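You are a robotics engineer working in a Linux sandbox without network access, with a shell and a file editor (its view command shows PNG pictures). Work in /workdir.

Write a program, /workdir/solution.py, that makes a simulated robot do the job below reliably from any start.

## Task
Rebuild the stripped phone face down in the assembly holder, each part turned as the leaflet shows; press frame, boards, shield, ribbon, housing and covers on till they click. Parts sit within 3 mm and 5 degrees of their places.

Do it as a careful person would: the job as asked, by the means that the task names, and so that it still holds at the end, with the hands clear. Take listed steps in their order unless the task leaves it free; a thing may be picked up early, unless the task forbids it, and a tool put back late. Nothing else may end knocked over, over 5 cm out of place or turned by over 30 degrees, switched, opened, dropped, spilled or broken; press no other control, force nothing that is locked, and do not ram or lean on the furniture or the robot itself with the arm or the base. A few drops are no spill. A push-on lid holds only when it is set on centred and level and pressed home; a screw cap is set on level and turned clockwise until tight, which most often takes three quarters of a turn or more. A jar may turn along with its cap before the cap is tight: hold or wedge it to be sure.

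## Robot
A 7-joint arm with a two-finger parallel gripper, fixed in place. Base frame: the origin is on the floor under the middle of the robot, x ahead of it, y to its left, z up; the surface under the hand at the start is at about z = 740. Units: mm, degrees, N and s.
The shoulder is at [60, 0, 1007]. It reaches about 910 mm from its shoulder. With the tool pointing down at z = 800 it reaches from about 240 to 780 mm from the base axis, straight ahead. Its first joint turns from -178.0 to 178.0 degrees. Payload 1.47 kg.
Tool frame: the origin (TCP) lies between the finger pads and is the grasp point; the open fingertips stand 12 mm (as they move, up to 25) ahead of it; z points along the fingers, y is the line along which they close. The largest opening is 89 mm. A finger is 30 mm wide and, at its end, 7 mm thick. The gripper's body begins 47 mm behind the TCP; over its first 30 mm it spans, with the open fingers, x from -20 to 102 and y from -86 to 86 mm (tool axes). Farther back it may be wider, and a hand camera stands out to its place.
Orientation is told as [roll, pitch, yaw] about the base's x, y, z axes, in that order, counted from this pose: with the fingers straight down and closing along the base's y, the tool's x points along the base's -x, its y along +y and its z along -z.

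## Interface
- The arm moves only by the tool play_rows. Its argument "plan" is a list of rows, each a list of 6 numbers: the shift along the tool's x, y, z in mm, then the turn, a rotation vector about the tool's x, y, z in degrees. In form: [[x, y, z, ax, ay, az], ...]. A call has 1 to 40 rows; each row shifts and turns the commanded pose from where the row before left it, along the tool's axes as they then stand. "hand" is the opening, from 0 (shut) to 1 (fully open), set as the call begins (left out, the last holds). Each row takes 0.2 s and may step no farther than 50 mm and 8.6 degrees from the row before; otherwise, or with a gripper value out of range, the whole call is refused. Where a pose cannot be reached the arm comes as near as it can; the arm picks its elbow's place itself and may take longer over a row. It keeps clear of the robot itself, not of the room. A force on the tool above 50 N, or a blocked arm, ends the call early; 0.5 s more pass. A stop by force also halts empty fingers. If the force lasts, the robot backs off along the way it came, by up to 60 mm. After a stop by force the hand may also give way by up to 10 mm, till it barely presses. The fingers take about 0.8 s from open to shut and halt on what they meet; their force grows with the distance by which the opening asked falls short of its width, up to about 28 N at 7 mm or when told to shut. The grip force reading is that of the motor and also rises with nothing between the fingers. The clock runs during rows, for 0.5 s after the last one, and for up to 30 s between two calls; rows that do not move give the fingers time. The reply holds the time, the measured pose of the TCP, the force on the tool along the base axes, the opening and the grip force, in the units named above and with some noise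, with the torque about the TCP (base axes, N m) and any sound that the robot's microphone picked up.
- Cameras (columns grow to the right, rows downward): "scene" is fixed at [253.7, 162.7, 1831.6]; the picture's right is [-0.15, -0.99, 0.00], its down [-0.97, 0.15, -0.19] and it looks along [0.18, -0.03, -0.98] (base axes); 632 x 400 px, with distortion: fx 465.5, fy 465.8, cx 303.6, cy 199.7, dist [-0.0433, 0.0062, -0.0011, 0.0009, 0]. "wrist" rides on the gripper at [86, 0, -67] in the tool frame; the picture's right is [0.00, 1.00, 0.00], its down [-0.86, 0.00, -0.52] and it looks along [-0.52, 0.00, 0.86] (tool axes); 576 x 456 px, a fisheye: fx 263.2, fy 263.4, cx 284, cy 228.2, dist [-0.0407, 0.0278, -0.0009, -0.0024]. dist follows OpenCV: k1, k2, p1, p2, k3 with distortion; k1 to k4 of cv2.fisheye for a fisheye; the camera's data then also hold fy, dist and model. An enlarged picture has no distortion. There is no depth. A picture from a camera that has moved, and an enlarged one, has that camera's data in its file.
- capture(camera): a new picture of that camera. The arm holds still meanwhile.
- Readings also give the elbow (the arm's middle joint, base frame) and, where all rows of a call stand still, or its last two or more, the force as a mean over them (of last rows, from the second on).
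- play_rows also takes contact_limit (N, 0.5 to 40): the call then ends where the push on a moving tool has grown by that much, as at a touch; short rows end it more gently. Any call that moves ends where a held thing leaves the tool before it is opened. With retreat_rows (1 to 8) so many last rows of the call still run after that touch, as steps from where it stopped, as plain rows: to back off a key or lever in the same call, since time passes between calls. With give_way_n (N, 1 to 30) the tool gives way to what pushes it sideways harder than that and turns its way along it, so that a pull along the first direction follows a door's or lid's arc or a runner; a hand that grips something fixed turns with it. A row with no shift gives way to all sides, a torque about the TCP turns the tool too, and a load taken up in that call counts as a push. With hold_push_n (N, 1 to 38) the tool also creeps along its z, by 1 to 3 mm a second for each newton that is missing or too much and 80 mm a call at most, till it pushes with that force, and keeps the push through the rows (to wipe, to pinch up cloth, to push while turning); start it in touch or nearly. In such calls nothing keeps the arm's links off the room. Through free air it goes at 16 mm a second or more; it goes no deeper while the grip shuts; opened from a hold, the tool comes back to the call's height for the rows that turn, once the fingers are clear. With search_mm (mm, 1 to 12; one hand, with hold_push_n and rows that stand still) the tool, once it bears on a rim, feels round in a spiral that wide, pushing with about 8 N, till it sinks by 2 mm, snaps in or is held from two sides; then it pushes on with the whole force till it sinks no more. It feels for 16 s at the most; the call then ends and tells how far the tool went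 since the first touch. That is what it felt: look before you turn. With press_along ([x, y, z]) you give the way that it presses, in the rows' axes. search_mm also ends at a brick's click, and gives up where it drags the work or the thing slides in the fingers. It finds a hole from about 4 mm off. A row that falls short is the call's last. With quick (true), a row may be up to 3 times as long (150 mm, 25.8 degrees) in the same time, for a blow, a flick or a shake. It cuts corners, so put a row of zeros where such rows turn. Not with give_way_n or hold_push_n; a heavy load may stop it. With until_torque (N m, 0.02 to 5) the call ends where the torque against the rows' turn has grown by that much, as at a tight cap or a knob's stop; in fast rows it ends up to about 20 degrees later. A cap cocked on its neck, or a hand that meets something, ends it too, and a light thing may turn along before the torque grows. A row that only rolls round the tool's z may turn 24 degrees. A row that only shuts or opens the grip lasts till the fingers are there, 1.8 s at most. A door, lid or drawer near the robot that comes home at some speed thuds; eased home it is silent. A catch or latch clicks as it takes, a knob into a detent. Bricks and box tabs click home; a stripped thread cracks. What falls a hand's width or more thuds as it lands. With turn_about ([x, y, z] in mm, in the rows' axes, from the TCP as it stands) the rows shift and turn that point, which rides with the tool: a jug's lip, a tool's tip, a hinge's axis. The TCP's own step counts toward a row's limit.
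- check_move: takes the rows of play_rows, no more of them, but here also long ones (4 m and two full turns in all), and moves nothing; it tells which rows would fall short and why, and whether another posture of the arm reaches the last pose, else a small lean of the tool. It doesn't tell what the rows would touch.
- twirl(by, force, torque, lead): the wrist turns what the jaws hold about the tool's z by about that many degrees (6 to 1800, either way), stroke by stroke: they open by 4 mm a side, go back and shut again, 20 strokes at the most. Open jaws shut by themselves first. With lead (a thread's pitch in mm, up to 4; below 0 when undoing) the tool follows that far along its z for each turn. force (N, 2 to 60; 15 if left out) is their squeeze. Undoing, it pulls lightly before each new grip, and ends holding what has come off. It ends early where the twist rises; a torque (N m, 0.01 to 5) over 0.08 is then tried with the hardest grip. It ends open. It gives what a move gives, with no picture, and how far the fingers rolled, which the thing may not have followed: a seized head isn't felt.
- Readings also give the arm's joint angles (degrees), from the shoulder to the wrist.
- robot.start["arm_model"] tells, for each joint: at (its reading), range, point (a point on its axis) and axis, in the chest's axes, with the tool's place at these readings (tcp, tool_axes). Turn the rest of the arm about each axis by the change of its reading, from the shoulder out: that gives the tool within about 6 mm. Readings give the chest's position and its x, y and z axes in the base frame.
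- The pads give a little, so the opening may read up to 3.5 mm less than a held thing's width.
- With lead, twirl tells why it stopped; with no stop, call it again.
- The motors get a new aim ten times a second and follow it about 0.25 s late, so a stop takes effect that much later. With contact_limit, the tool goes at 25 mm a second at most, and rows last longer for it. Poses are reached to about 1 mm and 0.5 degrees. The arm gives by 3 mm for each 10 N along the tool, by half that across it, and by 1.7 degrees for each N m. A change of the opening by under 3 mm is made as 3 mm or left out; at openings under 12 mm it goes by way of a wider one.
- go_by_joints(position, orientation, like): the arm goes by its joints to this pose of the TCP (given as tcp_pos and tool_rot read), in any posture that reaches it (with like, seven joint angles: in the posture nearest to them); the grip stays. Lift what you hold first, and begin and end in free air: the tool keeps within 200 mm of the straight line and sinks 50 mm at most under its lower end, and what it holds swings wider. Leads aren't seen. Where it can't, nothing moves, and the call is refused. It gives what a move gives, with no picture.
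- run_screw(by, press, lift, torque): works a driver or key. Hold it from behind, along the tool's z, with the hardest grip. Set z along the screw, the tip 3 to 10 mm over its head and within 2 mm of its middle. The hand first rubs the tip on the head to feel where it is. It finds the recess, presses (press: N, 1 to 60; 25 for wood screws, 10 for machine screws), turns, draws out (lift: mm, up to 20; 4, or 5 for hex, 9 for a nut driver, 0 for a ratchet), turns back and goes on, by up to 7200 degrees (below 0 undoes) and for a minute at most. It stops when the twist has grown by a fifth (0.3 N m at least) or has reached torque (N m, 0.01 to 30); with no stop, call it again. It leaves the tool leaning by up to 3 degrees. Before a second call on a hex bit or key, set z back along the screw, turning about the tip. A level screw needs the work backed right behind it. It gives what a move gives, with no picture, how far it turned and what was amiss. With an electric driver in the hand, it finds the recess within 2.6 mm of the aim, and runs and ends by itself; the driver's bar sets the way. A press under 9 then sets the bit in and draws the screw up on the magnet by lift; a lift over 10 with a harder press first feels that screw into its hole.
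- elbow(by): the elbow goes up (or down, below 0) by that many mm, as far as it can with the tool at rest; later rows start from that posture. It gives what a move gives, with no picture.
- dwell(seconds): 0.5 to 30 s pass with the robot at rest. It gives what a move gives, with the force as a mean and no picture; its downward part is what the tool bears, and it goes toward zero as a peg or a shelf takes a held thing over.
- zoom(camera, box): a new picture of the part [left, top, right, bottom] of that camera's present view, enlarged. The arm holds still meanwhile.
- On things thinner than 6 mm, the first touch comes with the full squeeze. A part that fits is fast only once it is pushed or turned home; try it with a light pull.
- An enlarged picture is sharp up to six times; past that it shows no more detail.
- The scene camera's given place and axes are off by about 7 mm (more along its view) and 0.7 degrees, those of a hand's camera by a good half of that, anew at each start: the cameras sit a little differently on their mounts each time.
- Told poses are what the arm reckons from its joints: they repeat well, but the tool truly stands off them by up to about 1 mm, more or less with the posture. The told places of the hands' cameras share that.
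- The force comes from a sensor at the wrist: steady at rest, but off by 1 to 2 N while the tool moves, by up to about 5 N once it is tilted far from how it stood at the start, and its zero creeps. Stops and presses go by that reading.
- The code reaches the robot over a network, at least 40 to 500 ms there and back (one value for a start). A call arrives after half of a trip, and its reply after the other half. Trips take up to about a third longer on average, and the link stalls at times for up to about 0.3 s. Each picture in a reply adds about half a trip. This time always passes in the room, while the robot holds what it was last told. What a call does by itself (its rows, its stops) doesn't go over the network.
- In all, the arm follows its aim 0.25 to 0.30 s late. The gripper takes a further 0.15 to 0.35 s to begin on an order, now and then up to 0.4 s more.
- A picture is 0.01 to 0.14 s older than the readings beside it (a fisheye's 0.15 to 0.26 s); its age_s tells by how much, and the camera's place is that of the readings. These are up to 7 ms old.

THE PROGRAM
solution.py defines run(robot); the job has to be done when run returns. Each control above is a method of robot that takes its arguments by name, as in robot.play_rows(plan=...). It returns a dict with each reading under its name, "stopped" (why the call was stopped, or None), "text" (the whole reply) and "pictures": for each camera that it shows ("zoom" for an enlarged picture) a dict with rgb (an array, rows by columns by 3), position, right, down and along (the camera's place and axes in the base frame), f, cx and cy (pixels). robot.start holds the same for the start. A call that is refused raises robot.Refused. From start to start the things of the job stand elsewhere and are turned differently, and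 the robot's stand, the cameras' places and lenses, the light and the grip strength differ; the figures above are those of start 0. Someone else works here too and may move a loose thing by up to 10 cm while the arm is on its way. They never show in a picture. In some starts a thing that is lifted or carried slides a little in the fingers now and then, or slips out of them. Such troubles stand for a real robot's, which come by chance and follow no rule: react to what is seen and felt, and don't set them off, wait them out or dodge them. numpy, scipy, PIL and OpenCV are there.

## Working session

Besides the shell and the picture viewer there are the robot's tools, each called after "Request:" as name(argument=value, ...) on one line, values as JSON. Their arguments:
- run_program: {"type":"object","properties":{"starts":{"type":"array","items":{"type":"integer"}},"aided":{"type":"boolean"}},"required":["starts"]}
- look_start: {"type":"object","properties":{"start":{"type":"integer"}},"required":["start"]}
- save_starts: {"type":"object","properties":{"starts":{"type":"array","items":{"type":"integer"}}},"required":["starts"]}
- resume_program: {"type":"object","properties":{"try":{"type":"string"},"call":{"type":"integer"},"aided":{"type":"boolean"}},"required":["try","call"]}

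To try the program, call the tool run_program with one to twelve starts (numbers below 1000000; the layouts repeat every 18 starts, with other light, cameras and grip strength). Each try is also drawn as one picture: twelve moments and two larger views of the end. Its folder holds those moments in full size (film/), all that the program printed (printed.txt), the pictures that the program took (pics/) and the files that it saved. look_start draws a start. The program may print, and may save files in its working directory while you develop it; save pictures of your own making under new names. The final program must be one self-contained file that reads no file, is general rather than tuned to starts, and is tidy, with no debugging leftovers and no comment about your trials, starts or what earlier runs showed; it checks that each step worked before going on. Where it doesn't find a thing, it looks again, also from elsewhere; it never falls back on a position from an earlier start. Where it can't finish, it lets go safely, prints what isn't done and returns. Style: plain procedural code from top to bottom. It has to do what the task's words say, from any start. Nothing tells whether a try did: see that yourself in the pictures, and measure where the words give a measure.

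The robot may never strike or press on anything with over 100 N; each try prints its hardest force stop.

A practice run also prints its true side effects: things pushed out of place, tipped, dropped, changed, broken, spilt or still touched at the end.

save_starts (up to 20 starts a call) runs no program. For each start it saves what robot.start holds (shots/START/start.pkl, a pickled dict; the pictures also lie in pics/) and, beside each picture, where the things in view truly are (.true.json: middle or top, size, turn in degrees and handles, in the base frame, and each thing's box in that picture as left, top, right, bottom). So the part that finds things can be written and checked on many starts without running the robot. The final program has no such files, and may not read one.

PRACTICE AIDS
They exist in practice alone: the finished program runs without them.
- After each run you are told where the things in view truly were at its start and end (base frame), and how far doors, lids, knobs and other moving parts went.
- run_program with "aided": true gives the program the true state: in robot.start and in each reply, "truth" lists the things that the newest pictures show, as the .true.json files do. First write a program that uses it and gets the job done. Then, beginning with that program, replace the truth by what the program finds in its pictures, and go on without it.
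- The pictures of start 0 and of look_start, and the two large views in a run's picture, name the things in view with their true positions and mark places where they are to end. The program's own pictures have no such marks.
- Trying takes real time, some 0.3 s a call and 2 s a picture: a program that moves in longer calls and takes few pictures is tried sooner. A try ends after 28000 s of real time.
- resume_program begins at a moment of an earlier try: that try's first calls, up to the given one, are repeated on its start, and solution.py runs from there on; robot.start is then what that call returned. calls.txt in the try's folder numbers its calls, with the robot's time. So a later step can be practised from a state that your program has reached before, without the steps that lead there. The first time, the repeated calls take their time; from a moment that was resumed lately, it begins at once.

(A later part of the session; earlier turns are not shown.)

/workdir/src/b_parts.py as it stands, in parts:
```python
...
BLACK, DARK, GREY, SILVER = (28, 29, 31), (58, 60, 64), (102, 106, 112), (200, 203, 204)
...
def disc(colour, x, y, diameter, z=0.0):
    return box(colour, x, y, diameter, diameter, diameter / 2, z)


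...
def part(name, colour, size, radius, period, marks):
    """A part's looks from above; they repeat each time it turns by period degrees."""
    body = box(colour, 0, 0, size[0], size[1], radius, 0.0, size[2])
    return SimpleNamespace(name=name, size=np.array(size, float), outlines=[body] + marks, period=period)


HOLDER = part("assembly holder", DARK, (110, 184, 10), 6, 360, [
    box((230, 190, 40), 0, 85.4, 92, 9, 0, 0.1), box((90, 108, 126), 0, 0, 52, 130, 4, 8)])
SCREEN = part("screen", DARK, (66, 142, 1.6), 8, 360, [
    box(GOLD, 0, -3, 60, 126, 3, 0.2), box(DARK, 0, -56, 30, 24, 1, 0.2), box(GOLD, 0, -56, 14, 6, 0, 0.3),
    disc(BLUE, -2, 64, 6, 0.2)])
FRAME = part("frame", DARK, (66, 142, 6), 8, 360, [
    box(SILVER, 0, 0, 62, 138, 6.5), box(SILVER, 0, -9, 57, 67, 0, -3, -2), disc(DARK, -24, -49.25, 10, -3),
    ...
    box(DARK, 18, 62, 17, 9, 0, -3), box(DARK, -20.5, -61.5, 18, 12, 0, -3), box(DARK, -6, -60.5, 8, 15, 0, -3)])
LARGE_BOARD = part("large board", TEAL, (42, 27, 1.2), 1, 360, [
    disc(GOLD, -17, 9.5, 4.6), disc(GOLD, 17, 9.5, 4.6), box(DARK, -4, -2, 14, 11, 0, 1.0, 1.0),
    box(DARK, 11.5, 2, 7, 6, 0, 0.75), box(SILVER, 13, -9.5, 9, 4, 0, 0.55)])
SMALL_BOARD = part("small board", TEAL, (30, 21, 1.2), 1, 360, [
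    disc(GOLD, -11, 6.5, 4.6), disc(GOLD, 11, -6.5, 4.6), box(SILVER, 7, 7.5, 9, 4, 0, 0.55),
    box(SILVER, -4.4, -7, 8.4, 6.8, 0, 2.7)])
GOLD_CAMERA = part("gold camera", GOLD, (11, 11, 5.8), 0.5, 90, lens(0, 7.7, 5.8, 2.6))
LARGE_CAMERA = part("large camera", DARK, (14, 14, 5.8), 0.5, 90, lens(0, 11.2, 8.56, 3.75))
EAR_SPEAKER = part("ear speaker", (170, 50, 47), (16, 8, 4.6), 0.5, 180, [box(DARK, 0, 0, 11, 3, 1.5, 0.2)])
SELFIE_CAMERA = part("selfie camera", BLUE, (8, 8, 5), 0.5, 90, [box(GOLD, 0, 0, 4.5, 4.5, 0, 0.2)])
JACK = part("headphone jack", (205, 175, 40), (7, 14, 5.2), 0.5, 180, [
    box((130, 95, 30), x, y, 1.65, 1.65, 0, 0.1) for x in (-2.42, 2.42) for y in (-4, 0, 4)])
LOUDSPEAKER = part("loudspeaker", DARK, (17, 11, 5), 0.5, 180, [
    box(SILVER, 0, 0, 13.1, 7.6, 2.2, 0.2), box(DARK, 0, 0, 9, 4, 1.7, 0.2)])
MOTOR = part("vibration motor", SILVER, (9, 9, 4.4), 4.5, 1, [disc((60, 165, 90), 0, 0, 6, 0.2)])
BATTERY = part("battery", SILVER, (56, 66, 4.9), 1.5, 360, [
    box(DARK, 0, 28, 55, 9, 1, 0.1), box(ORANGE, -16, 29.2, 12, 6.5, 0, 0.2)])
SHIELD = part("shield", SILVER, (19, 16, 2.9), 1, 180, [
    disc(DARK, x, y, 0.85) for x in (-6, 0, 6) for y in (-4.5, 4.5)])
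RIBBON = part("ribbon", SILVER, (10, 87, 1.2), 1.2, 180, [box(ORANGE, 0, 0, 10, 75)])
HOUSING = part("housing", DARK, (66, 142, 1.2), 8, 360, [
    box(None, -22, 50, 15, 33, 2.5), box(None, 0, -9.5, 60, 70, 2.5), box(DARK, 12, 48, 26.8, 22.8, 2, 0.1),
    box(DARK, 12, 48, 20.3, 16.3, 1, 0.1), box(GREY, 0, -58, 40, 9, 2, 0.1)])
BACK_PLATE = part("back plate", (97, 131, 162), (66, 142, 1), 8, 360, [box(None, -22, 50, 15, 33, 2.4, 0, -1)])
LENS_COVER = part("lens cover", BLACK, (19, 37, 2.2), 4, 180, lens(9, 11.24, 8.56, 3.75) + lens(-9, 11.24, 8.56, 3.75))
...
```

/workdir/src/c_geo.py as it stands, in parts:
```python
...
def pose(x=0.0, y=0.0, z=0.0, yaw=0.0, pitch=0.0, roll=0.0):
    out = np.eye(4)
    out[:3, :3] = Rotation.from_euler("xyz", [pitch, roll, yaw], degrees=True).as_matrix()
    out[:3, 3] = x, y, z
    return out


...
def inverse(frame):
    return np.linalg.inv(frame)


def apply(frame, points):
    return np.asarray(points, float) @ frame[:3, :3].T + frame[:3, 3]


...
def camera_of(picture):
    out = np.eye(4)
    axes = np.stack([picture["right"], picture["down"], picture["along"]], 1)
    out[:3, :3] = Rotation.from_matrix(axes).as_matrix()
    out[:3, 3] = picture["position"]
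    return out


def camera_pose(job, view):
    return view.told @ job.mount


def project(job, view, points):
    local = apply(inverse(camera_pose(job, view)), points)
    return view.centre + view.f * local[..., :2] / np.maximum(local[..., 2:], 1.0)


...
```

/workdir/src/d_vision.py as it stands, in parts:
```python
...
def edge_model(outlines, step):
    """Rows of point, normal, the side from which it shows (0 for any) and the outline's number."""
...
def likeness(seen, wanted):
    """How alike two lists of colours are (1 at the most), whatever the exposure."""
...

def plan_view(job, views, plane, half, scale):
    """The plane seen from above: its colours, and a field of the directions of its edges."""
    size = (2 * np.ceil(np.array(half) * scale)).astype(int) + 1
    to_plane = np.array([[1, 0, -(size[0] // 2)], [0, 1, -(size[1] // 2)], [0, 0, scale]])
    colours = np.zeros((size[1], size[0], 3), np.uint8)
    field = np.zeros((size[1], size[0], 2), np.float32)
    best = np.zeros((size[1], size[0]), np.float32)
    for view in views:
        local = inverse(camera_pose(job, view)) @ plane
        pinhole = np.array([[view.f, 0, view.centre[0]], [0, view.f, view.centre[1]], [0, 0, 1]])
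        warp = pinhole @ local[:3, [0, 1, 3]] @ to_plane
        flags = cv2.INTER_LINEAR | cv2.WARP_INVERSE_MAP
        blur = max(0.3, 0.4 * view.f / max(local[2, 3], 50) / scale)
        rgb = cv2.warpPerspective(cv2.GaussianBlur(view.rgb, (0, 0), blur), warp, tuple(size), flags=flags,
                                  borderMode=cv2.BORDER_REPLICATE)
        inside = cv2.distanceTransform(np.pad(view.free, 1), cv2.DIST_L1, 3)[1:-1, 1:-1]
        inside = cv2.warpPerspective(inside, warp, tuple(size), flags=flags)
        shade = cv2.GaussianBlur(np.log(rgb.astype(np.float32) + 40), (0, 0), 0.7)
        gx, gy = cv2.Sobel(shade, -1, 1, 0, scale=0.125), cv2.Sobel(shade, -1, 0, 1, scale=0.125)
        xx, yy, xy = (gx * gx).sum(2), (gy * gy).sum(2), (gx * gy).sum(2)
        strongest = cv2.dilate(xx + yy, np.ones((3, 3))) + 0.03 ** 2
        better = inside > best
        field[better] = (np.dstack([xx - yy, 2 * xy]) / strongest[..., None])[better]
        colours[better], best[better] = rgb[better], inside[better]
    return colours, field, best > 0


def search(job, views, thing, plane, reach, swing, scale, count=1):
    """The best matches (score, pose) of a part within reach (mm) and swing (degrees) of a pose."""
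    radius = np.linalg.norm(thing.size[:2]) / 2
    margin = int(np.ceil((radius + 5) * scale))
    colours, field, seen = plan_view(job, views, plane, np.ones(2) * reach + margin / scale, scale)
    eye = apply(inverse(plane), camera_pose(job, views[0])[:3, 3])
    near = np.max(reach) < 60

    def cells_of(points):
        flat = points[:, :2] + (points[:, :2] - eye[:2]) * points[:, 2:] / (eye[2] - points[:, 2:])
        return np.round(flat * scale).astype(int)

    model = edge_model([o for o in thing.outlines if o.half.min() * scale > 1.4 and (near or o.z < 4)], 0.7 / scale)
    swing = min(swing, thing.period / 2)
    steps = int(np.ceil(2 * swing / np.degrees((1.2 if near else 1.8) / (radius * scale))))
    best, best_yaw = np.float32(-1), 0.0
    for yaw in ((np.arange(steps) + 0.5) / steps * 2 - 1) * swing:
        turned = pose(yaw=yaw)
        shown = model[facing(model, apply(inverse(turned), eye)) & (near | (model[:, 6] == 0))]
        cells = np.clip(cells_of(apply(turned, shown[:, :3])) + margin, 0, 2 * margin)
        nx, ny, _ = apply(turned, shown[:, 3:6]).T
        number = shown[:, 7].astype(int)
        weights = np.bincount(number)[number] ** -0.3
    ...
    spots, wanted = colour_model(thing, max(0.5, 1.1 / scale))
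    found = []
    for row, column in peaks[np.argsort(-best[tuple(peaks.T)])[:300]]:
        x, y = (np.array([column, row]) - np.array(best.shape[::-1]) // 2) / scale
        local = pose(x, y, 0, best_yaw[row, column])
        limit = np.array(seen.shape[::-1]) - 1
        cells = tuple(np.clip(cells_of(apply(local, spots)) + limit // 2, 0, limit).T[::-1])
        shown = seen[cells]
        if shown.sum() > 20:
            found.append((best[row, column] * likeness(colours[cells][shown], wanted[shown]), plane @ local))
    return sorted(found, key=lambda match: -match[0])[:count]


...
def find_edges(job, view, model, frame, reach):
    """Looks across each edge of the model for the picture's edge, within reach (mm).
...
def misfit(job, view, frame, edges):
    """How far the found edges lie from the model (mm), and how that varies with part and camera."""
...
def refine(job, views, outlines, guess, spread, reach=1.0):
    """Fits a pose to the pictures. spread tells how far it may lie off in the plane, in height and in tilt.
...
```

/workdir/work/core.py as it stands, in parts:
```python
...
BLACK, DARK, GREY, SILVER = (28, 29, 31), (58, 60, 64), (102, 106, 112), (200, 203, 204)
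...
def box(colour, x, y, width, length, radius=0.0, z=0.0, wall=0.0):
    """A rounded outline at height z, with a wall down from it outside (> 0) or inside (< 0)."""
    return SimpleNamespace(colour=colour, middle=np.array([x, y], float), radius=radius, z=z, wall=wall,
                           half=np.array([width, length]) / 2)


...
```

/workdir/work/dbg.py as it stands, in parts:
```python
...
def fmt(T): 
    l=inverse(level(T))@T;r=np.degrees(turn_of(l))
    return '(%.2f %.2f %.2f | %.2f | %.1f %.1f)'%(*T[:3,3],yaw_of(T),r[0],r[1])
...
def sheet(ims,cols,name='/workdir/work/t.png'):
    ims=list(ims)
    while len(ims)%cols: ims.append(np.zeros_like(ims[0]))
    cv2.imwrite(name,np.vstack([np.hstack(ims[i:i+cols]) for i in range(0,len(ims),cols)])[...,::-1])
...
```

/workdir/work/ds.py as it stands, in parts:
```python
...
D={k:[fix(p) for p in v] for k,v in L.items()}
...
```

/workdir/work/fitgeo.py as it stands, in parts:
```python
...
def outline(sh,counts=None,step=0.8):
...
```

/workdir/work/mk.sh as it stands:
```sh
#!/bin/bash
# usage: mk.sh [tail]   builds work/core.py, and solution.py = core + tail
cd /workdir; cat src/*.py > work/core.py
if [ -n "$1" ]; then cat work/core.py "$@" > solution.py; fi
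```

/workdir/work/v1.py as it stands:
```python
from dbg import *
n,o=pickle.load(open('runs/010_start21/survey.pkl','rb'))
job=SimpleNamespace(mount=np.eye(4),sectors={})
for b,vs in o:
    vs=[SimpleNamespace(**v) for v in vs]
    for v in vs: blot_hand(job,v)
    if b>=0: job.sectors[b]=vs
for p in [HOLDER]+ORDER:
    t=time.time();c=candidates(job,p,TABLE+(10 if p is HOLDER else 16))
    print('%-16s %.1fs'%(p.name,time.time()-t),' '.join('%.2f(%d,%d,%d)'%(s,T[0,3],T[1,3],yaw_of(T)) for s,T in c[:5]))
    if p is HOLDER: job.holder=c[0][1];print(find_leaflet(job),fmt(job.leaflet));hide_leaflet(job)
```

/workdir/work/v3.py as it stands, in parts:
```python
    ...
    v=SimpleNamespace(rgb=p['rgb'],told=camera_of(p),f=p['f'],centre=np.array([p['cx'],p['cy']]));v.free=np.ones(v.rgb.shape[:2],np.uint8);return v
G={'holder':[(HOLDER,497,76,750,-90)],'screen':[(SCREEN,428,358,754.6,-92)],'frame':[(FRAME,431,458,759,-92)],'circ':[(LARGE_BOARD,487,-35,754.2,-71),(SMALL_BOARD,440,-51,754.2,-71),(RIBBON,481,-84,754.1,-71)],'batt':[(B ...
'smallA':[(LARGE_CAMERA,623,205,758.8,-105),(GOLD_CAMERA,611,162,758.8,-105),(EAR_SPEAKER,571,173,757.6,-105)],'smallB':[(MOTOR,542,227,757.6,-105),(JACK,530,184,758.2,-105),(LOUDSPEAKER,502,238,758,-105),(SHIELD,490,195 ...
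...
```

View /workdir/work/t.png

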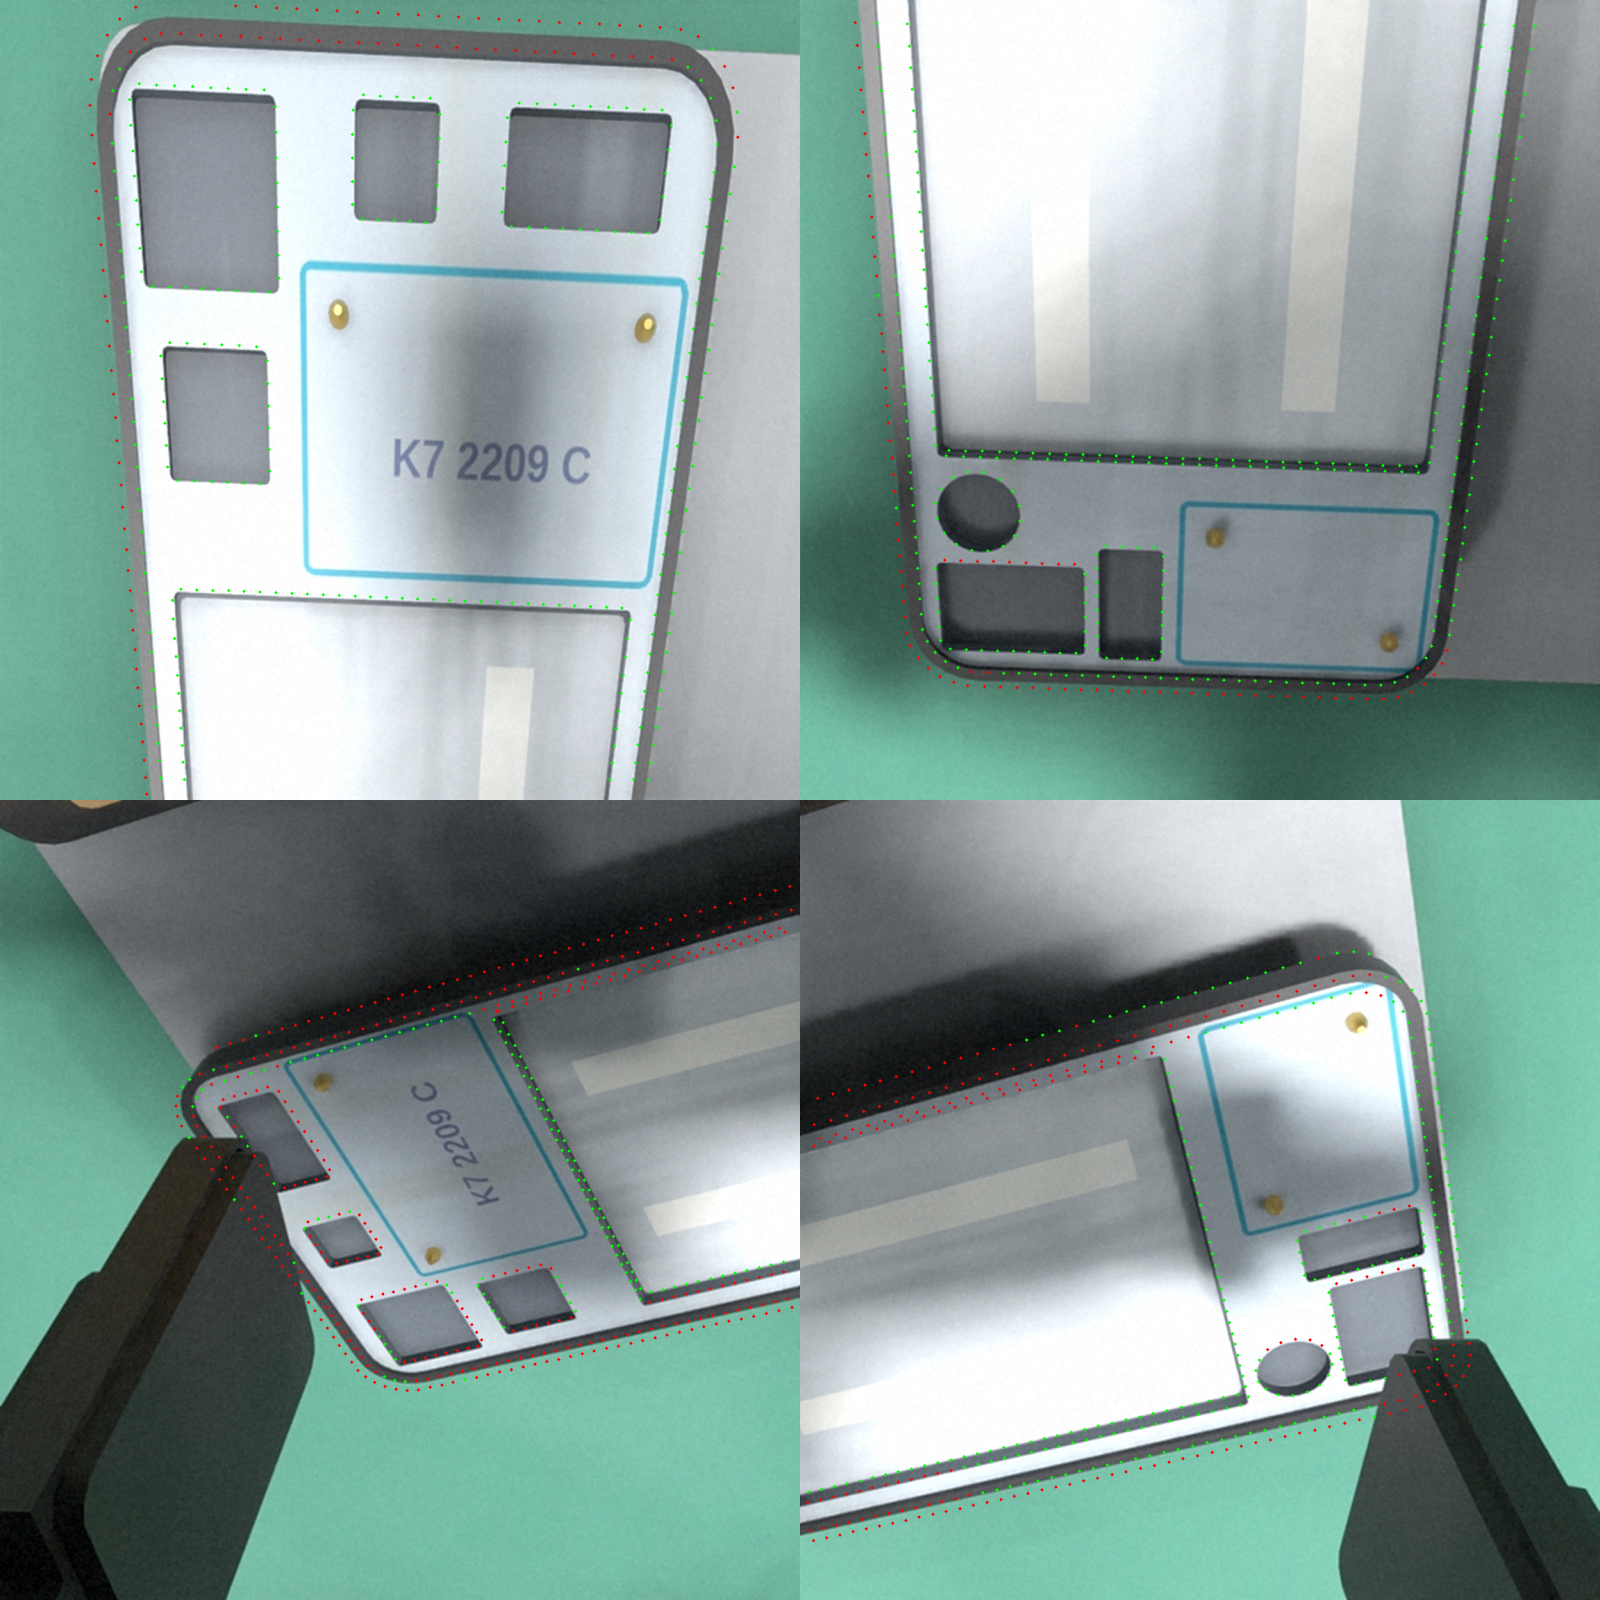

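```bash
cd /workdir && cat >> work/dbg.py <<'E'
import copy
def fit_outline(job,pairs,o,reaches=(1,.7,.5,.35,.3),side=0,fixz=False):
    """pairs: (view, frame). Fits middle, half, z of one outline."""
    o=copy.deepcopy(o)
    if side==0: o.wall=0
    for w in reaches:
        m=edge_model([o],.4);A=[];b=[]
        if side: m=m[m[:,6]!=0]
        for v,T in pairs:
            e=find_edges(job,v,m,T,w)
            if not e[1].any(): continue
            er,J,_=misfit(job,v,T,e);n=e[0][e[1]][:,3:5];g=(J[:,:2]*n).sum(1)
            rnd=abs(o.half-o.radius).max()<1e-6
            A.append(np.c_[J[:,0],J[:,1],g*(1 if rnd else abs(n[:,0])),g*(0 if rnd else abs(n[:,1])),J[:,2]]);b.append(er)
        A=np.vstack(A);b=np.concatenate(b);x=np.zeros(5)
        pr=np.diag([1e4]*4+[.01]) if side else np.diag([.01]*4+[1e4 if fixz else .01])
        for _ in range(6):
            W=1/(1+((b-A@x)/(.3*w))**2);x=np.linalg.solve(A.T*W@A+pr,A.T@(W*b))
        o.middle+=x[:2]
        if rnd: o.half+=x[2];o.radius+=x[2]
        else: o.half+=x[2:4];o.radius=min(o.radius,o.half.min())
        if side: o.wall-=x[4]*np.sign(o.wall)
        else: o.z+=x[4]
    return o,'mid %s size %s z %.2f wall %.2f n %d mad %.3f'%(o.middle,2*o.half,o.z,o.wall,len(b),np.median(abs(b-A@x)))
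E
cat > work/v4.py <<'E'
from dbg import *
import ds
job=SimpleNamespace(mount=np.eye(4))
def V(p):
    v=SimpleNamespace(rgb=p['rgb'],told=camera_of(p),f=p['f'],centre=np.array([p['cx'],p['cy']]));v.free=np.ones(v.rgb.shape[:2],np.uint8);return v
G=[[V(q) for q in ds.D['frame',k][1:]] for k in range(4)]
O=[box(DARK,x,y,w-.2,h-.2,.5,0,0) for x,y,w,h in ((-22,59,15,15),(-22,41,12,12),(-2,62,9,9),(18,62,17,9),(-20.5,-61.5,18,12),(-6,-60.5,8,15))]+[disc(DARK,-24,-49.25,9.8),box(DARK,0,-9,56.8,66.8,.5,0,-2)]
T,sh=refine(job,sum(G,[]),O,pose(430.44,459.17,756.2,-91.68),(3,3,3),.8);print(fmt(T),sh)
pairs=[]
for g in G:
    Tk,sh=refine(job,g,O,T,(.3,.3,.2),.6);print(fmt(Tk),sh);pairs+=[(v,Tk) for v in g]
for o in O+[box(DARK,0,0,66,142,8,0),box(DARK,0,0,62,138,6.5,0),box(0,9,40.5,42.7,27.7,1.2),box(0,9,40.5,41.4,26.4,.7),box(0,15,-57.5,30.7,21.7,1.2),box(0,15,-57.5,29.4,20.4,.7)]:
    print(fit_outline(job,pairs,o,(.5,.4,.3,.3))[1])
print(fit_outline(job,pairs,box(DARK,0,0,66,142,8,0,3.2),side=1)[1])
for o in O[:2]+O[-1:]:
    o.wall=-2;print(fit_outline(job,pairs,o,side=1)[1])
ims=[]
for v,T in pairs[2:]:
    for c in ((26,50),(-8,50),(4,-51),(26,-64),(31,0),(-31,0)):
        uv=project(job,v,apply(T,[*c,1]))
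        if (uv>40).all() and (uv<536).all():
            a=v.rgb[int(uv[1])-30:int(uv[1])+30,int(uv[0])-30:int(uv[0])+30];a=cv2.resize(a,None,fx=4,fy=4,interpolation=cv2.INTER_CUBIC)
            for z in (0,1,2,3):
                q=(project(job,v,apply(T,[*c,z]))-uv.astype(int)+30.5)*4-.5;cv2.circle(a,(int(q[0]),int(q[1])),1,(255,0,0),-1)
            ims.append(a)
sheet(ims[:12],6)
E
python3 work/v4.py
```

```text
(430.46 459.22 756.06 | -91.70 | -0.1 0.3) 0.7859185132237312
(430.23 459.11 756.12 | -91.70 | -0.1 0.2) 0.9870759289176091
(430.51 459.37 756.45 | -91.62 | 0.2 0.1) 0.8825100133511349
(430.52 459.20 756.12 | -91.67 | -0.0 0.3) 0.965925925925926
(430.49 459.25 756.03 | -91.67 | -0.0 0.1) 0.8857901726427623
mid [-22.011  58.992] size [14.776 14.782] z 0.01 wall 0.00 n 536 mad 0.011
mid [-22.005  40.994] size [11.775 11.772] z 0.01 wall 0.00 n 416 mad 0.012
mid [-2.003 61.992] size [8.784 8.771] z 0.01 wall 0.00 n 304 mad 0.012
mid [18.009 61.984] size [16.785  8.774] z 0.01 wall 0.00 n 443 mad 0.014
mid [-20.5   -61.496] size [17.767 11.759] z 0.03 wall 0.00 n 520 mad 0.012
mid [ -5.999 -60.493] size [ 7.779 14.766] z 0.03 wall 0.00 n 400 mad 0.013
mid [-24.004 -49.205] size [9.7 9.7] z 0.02 wall 0.00 n 320 mad 0.010
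mid [ 0.003 -9.009] size [56.814 66.812] z 0.01 wall 0.00 n 2658 mad 0.016
mid [-0.006 -0.391] size [ 66.688 142.001] z -0.38 wall 0.00 n 2476 mad 0.041
mid [-0.028  0.252] size [ 62.466 138.082] z 0.40 wall 0.00 n 4026 mad 0.101
mid [ 9.042 40.461] size [42.698 27.692] z 0.03 wall 0.00 n 1384 mad 0.020
mid [ 9.04  40.453] size [41.336 26.337] z 0.01 wall 0.00 n 1288 mad 0.012
mid [ 15.047 -57.536] size [30.68  21.656] z 0.05 wall 0.00 n 1004 mad 0.021
mid [ 15.053 -57.541] size [29.357 20.295] z 0.04 wall 0.00 n 928 mad 0.018
mid [0.001 0.   ] size [ 66. 142.] z 0.00 wall 3.45 n 497 mad 0.019
mid [-22.001  59.   ] size [14.799 14.801] z 0.00 wall -1.91 n 138 mad 0.032
mid [-22.001  40.999] size [11.801 11.799] z 0.00 wall -1.92 n 93 mad 0.053
mid [-0.002 -9.008] size [56.8   66.787] z 0.00 wall -2.24 n 994 mad 0.073
```

View /workdir/work/t.png

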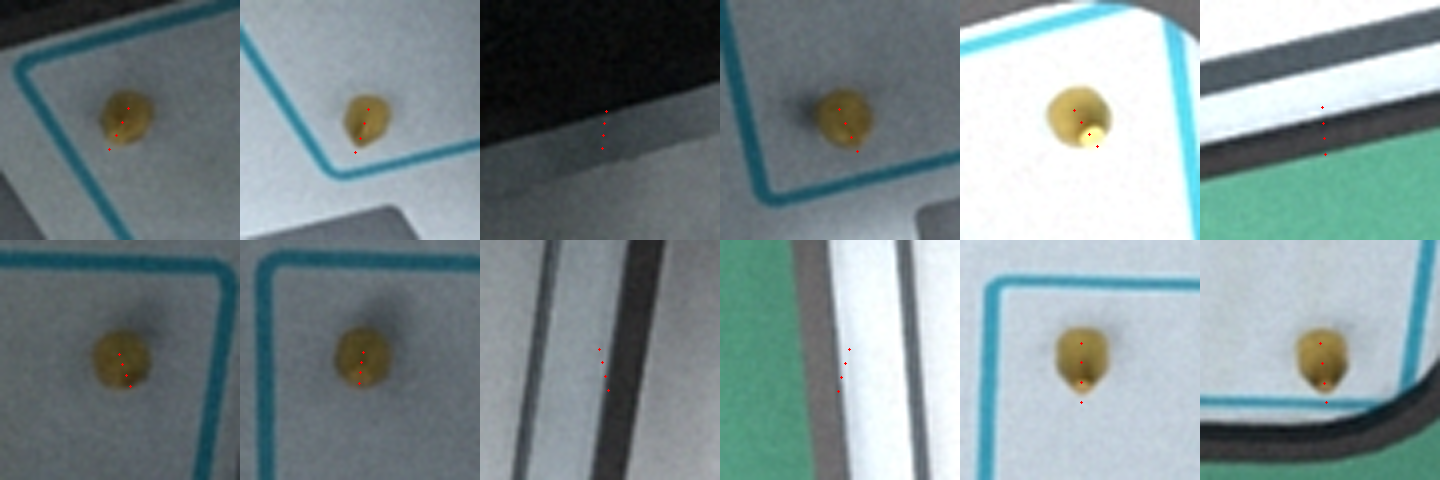

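```bash
cd /workdir && cat >> work/v4.py <<'E'
print('---')
for name,o in (('outer',box(DARK,0,0,66,142,8,.8)),('inner',box(DARK,0,0,62,138,6.5,.8))):
  for v,T in pairs:
    m=edge_model([o],.5);eye=apply(inverse(T),camera_pose(job,v)[:3,3])
    e=find_edges(job,v,m,T,1.0);er,J,_=misfit(job,v,T,e);mm=e[0][e[1]]
    tw=eye-mm[:,:3];sl=(tw*mm[:,3:6]).sum(1)/tw[:,2]
    s=''
    for n in ((1,0),(-1,0),(0,1),(0,-1)):
        k=mm[:,3:5]@n>.999
        if k.sum()>15: s+=' n%s slope %.2f off %.2f |'%(n,np.median(sl[k]),np.median(er[k]*np.sign((J[k,:2]*mm[k,3:5]).sum(1))))
    print(name,s)
E
python3 work/v4.py | sed -n '/---/,$p'
```

```text
---
outer  n(1, 0) slope -0.20 off 0.06 | n(-1, 0) slope -0.22 off 0.06 | n(0, 1) slope -0.36 off 0.11 |
outer  n(1, 0) slope -0.20 off 0.04 | n(-1, 0) slope -0.22 off 0.10 | n(0, -1) slope -0.54 off 0.10 |
outer  n(1, 0) slope 0.56 off -0.08 | n(-1, 0) slope -1.07 off 0.27 | n(0, 1) slope -0.82 off 0.15 |
outer  n(1, 0) slope 0.56 off -0.09 | n(-1, 0) slope -1.07 off 0.26 | n(0, -1) slope -0.27 off 0.08 |
outer  n(1, 0) slope -0.26 off 0.06 | n(-1, 0) slope -0.25 off 0.08 | n(0, 1) slope 0.29 off -0.03 |
outer  n(1, 0) slope -0.26 off 0.07 | n(-1, 0) slope -0.25 off 0.07 | n(0, -1) slope -1.39 off 0.33 |
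outer  n(1, 0) slope -1.02 off 0.25 | n(-1, 0) slope 0.51 off -0.07 | n(0, 1) slope -0.86 off 0.16 |
outer  n(1, 0) slope -1.02 off 0.23 | n(-1, 0) slope 0.51 off -0.06 | n(0, -1) slope -0.23 off 0.05 |
inner  n(1, 0) slope -0.19 off 0.35 | n(-1, 0) slope -0.21 off 0.30 | n(0, 1) slope -0.35 off 0.22 |
inner  n(1, 0) slope -0.19 off 0.35 | n(-1, 0) slope -0.21 off 0.31 | n(0, -1) slope -0.53 off 0.02 |
inner  n(1, 0) slope 0.57 off 0.37 | n(-1, 0) slope -1.05 off -0.23 | n(0, 1) slope -0.81 off -0.12 |
inner  n(1, 0) slope 0.58 off 0.38 | n(-1, 0) slope -1.05 off -0.26 | n(0, -1) slope -0.26 off 0.31 |
inner  n(1, 0) slope -0.25 off 0.33 | n(-1, 0) slope -0.23 off 0.29 | n(0, 1) slope 0.31 off 0.42 |
inner  n(1, 0) slope -0.25 off 0.34 | n(-1, 0) slope -0.23 off 0.30 | n(0, -1) slope -1.37 off -0.52 |
inner  n(1, 0) slope -1.00 off -0.21 | n(-1, 0) slope 0.53 off 0.40 | n(0, 1) slope -0.84 off -0.16 |
inner  n(1, 0) slope -1.00 off -0.24 | n(-1, 0) slope 0.53 off 0.39 | n(0, -1) slope -0.22 off 0.34 |
```

```bash
cd /workdir && python3 - <<'E'
s=open('src/b_parts.py').read()
a=s.index('FRAME = part(');b=s.index('LARGE_BOARD = ')
s=s[:a]+'''POCKETS = [(-22, 59, 14.8, 14.8), (-22, 41, 11.8, 11.8), (-2, 62, 8.8, 8.8), (18, 62, 16.8, 8.8),
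           (-20.5, -61.5, 17.8, 11.8), (-6, -60.5, 7.8, 14.8)]
FRAME = part("frame", DARK, (66, 142, 4.3), 8, 360, [
    box(SILVER, 0, 0, 63, 139, 6.5, 0, -1), box(SILVER, 0, -9, 56.8, 66.8, 0.5, -1, -2),
    box(SILVER, 9, 40.5, 42.7, 27.7, 1.2, -1), box(SILVER, 15, -57.5, 30.7, 21.7, 1.2, -1),
    disc(DARK, -24, -49.2, 9.75, -1)] + [box(DARK, *pocket, 0.5, -1) for pocket in POCKETS])
'''+s[b:]
s=s.replace("(11, 11, 5.8)","(11, 11, 5.6)").replace("(7, 14, 5.2)","(7, 14, 5.3)")
a=s.index('ORDER = ')
s=s[:a]+'''
def step(thing, on, x, y, top, depth, lift=0.0, shifts=(0,), press=()):
    """A part's place: on what it is aligned, where its top lies over the holder's pad, and how it is handled.

    The fingertips reach depth below its top, shifted along it to miss the holder's guide pins,
    and let go lift above its seat to clear its neighbours. press lists where it is pushed home.
    """
    return SimpleNamespace(part=thing, on=on, seat=pose(x, y, top), depth=depth, lift=lift, shifts=shifts, press=press)


DECK = 4.8
STEPS = [
    step(SCREEN, HOLDER, 0, 0, 1.6, 4.0, shifts=(0, -48, 48)),
    step(FRAME, HOLDER, 0, 0, DECK + 1, 3.6, shifts=(0, -48, 48), press=[(0, 0)]),
    step(LARGE_BOARD, FRAME, 9, 40.5, DECK + 1.2, 1.5, 1.6, (6.5,), [(-2, 0)]),
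    step(SMALL_BOARD, FRAME, 15, -57.5, DECK + 1.2, 1.5, 1.6, (0,), [(0, 0)]),
    step(GOLD_CAMERA, FRAME, -22, 41, DECK + 3.6, 2.1, 1.0, (6,)),
    step(LARGE_CAMERA, FRAME, -22, 59, DECK + 3.8, 2.3, 1.0, (-4.5,)),
    step(EAR_SPEAKER, FRAME, 18, 62, DECK + 2.6, 1.6, 1.4, (-7,)),
    step(SELFIE_CAMERA, FRAME, -2, 62, DECK + 3.0, 1.8, 1.4, (-7,)),
    step(MOTOR, FRAME, -24, -49.2, DECK + 2.6, 2.2, 0.9),
    step(LOUDSPEAKER, FRAME, -20.5, -61.5, DECK + 3.0, 1.6, 1.4, (6.5,)),
    step(JACK, FRAME, -6, -60.5, DECK + 3.3, 1.5, 1.5, (5.5,)),
    step(BATTERY, FRAME, 0, -9, DECK + 2.9, 2.6, 1.0, (5,)),
    step(SHIELD, LARGE_BOARD, 5, 38.5, DECK + 4.1, 2.0, 0.4, (2.5,), [(0, 0)]),
    step(RIBBON, FRAME, 22, -9.5, DECK + 4.1, 1.4, 0.4, (4,), [(0, 36), (0, -36)]),
    step(HOUSING, HOLDER, 0, 0, DECK + 5, 3.2, shifts=(0, -48, 48), press=[(0, 45), (0, -55)]),
    step(BACK_PLATE, HOLDER, 0, 0, DECK + 6, 1.8, 1.0, (0, -48, 48), [(0, 0)]),
    step(LENS_COVER, BACK_PLATE, -22, 50, DECK + 8.2, 1.9, 0.0, (0,), [(0, 0)]),
]
'''
open('src/b_parts.py','w').write(s)
s=open('src/d_vision.py').read()
s=s.replace("def plan_view(job, views, plane, half, scale):","def plan_view(job, views, plane, half, scale, sharp=False):")
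s=s.replace("strongest = cv2.dilate(xx + yy, np.ones((3, 3))) + 0.03 ** 2","strongest = (cv2.dilate(xx + yy, np.ones((3, 3))) if sharp else xx + yy) + 0.03 ** 2")
s=s.replace('''    colours, field, seen = plan_view(job, views, plane, np.ones(2) * reach + margin / scale, scale)
    eye = apply(inverse(plane), camera_pose(job, views[0])[:3, 3])
    near = np.max(reach) < 60
''','''    near, sharp = np.max(reach) < 60, np.max(reach) < 2
    colours, field, seen = plan_view(job, views, plane, np.ones(2) * reach + margin / scale, scale, sharp)
    eye = apply(inverse(plane), camera_pose(job, views[0])[:3, 3])
''')
s=s.replace("(1.2 if near else 1.8)","(1.0 if sharp else 1.8)")
s=s.replace('''        if shown.sum() > 20:
            found.append((best[row, column] * likeness(colours[cells][shown], wanted[shown]), plane @ local))''','''        if shown.mean() > 0.15:
            score = best[row, column] / max(shown.mean(), 0.7) * likeness(colours[cells][shown], wanted[shown])
            found.append((score, plane @ local))''')
open('src/d_vision.py','w').write(s)
E
cat >> work/dbg.py <<'E'
ORDER=[s.part for s in STEPS]
E
sed -i 's/^BY=.*/BY={p.name:p for p in [s.part for s in STEPS]+[HOLDER]}/' work/dbg.py
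work/mk.sh; python3 work/v1.py;  sed -i 's/FRAME,431,458,759/FRAME,431,458,757.1/' work/v3.py; python3 work/v3.py | head -9
```

```text
Traceback (most recent call last):
  File "/workdir/work/v1.py", line 1, in <module>
    from dbg import *
  File "/workdir/work/dbg.py", line 2, in <module>
    from core import *
  File "/workdir/work/core.py", line 103, in <module>
    step(SCREEN, HOLDER, 0, 0, 1.6, 4.0, shifts=(0, -48, 48)),
    ~~~~^^^^^^^^^^^^^^^^^^^^^^^^^^^^^^^^^^^^^^^^^^^^^^^^^^^^^
  File "/workdir/work/core.py", line 98, in step
    return SimpleNamespace(part=thing, on=on, seat=pose(x, y, top), depth=depth, lift=lift, shifts=shifts, press=press)
                                                   ^^^^
NameError: name 'pose' is not defined
Traceback (most recent call last):
  File "/workdir/work/v3.py", line 1, in <module>
    from dbg import *
  File "/workdir/work/dbg.py", line 2, in <module>
    from core import *
  File "/workdir/work/core.py", line 103, in <module>
    step(SCREEN, HOLDER, 0, 0, 1.6, 4.0, shifts=(0, -48, 48)),
    ~~~~^^^^^^^^^^^^^^^^^^^^^^^^^^^^^^^^^^^^^^^^^^^^^^^^^^^^^
  File "/workdir/work/core.py", line 98, in step
    return SimpleNamespace(part=thing, on=on, seat=pose(x, y, top), depth=depth, lift=lift, shifts=shifts, press=press)
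                                                   ^^^^
NameError: name 'pose' is not defined
```

```bash
cd /workdir && sed -i 's/seat=pose(x, y, top)/seat=(x, y, top)/; s/^def step(/def stage(/; s/^    step(/    stage(/; s/^STEPS/STAGES/' src/b_parts.py; sed -i 's/STEPS/STAGES/' work/dbg.py; work/mk.sh; python3 work/v1.py; python3 work/v3.py | head -9
```

```text
assembly holder  1.4s 0.74(403,360,-44) 0.21(614,110,145) 0.20(470,338,-133) 0.18(602,93,-33)
0.9646443724632263 (601.00 376.46 740.00 | -38.79 | 60.0 -0.0)
screen           2.0s 0.66(219,526,-35) 0.20(617,-134,151) 0.19(691,-169,2) 0.18(650,-121,-131)
frame            2.0s 0.65(138,585,-35) 0.29(537,145,-34) 0.24(617,89,-34) 0.24(221,527,-38)
large board      11.7s 0.80(515,327,-42) 0.26(527,341,137) 0.20(170,613,-35) 0.20(433,287,46)
small board      13.8s 0.76(483,290,-41) 0.29(117,531,-37) 0.29(514,333,-41) 0.21(494,352,-131)
gold camera      2.1s 0.71(349,467,-46) 0.35(319,498,-19) 0.28(224,366,20) 0.26(212,353,12)
large camera     2.7s 0.61(212,353,-23) 0.60(224,366,-23) 0.53(318,498,-42) 0.33(91,560,-36)
ear speaker      4.2s 0.90(322,438,-41) 0.38(570,-131,-54) 0.37(367,74,-134) 0.36(742,-51,-46)
selfie camera    1.8s 0.52(199,554,-3) 0.25(475,288,-38) 0.19(353,412,19) 0.16(450,313,-49)
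vibration motor  0.9s 0.91(261,437,-19) 0.27(558,-109,-89) 0.27(357,370,-19) 0.27(509,346,-55)
loudspeaker      4.6s 0.89(233,407,-44) 0.20(224,366,-44) 0.20(213,351,-42) 0.18(516,94,-36)
headphone jack   3.6s 0.84(186,482,49) 0.81(292,406,-42) 0.72(433,450,41) 0.70(489,391,-132)
battery          7.8s 0.74(437,211,-42) 0.45(534,141,146) 0.42(333,81,-136) 0.42(364,-161,-134)
shield           6.1s 0.91(265,376,-44) 0.63(575,179,-34) 0.56(342,-80,-136) 0.51(122,527,52)
ribbon           4.1s 0.91(533,282,-40) 0.61(459,423,45) 0.51(670,-92,-124) 0.46(762,-70,-135)
housing          1.8s 0.59(537,145,-34) 0.40(620,92,-36) 0.28(291,108,-137) 0.22(611,141,57)
back plate       1.8s 1.04(618,91,-36) 0.44(291,106,-134) 0.39(401,371,135) 0.39(138,585,-35)
lens cover       9.3s 0.71(217,360,-41) 0.18(310,501,-108) 0.17(322,490,22) 0.16(548,203,-33)
assembly holder (496.76 76.22 749.75 | -89.95 | 0.2 0.2) 0.73 0.29 0.79 d0.1|0.36 0.66 d0.2|0.60 0.92 d0.1|0.36 0.71 d0.4 0.3s
screen          (427.68 359.16 754.73 | -91.57 | 0.0 0.2) 0.87 0.50 0.91 d0.1|0.49 0.84 d0.2|0.47 0.96 d0.1|0.56 0.91 d0.2 0.3s
frame           (430.45 459.21 757.16 | -91.64 | -0.2 -0.0) 0.74 0.42 0.97 d0.2|0.35 0.79 d0.1|0.37 0.92 d0.2|0.51 0.82 d0.1 0.4s
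large board     (487.28 -34.11 754.30 | -71.12 | 0.3 0.2) 0.97 0.85 1.00 d0.0|0.88 0.98 d0.1|0.78 0.98 d0.1|0.83 0.99 d0.1 0.4s
small board     (440.02 -50.36 754.28 | -71.27 | 0.0 0.2) 0.89 0.78 1.00 d0.0|0.79 0.92 d0.1|0.76 0.88 d0.0|0.75 0.97 d0.0 0.3s
ribbon          (480.77 -82.99 754.25 | -71.08 | 0.1 -0.4) 0.82 0.94 1.00 d0.1|0.87 0.82 d0.1|0.90 1.00 d0.1|0.91 0.99 d0.1 0.4s
battery         (359.65 -96.92 758.01 | -71.11 | 0.2 -0.0) 0.96 0.46 0.99 d0.1|0.79 0.98 d0.1|0.78 1.00 d0.0|0.60 1.00 d0.1 0.4s
housing         (515.55 -208.80 754.33 | -89.06 | 0.1 0.1) 0.79 0.16 0.97 d0.3|0.52 0.79 d0.2|0.32 0.94 d0.3|0.41 0.73 d0.2 0.3s
back plate      (517.11 -308.99 754.33 | -89.02 | -0.1 0.3) 0.80 0.44 0.99 d0.1|0.84 0.72 d0.2|0.74 0.98 d0.2|0.71 0.82 d0.2 0.3s
```

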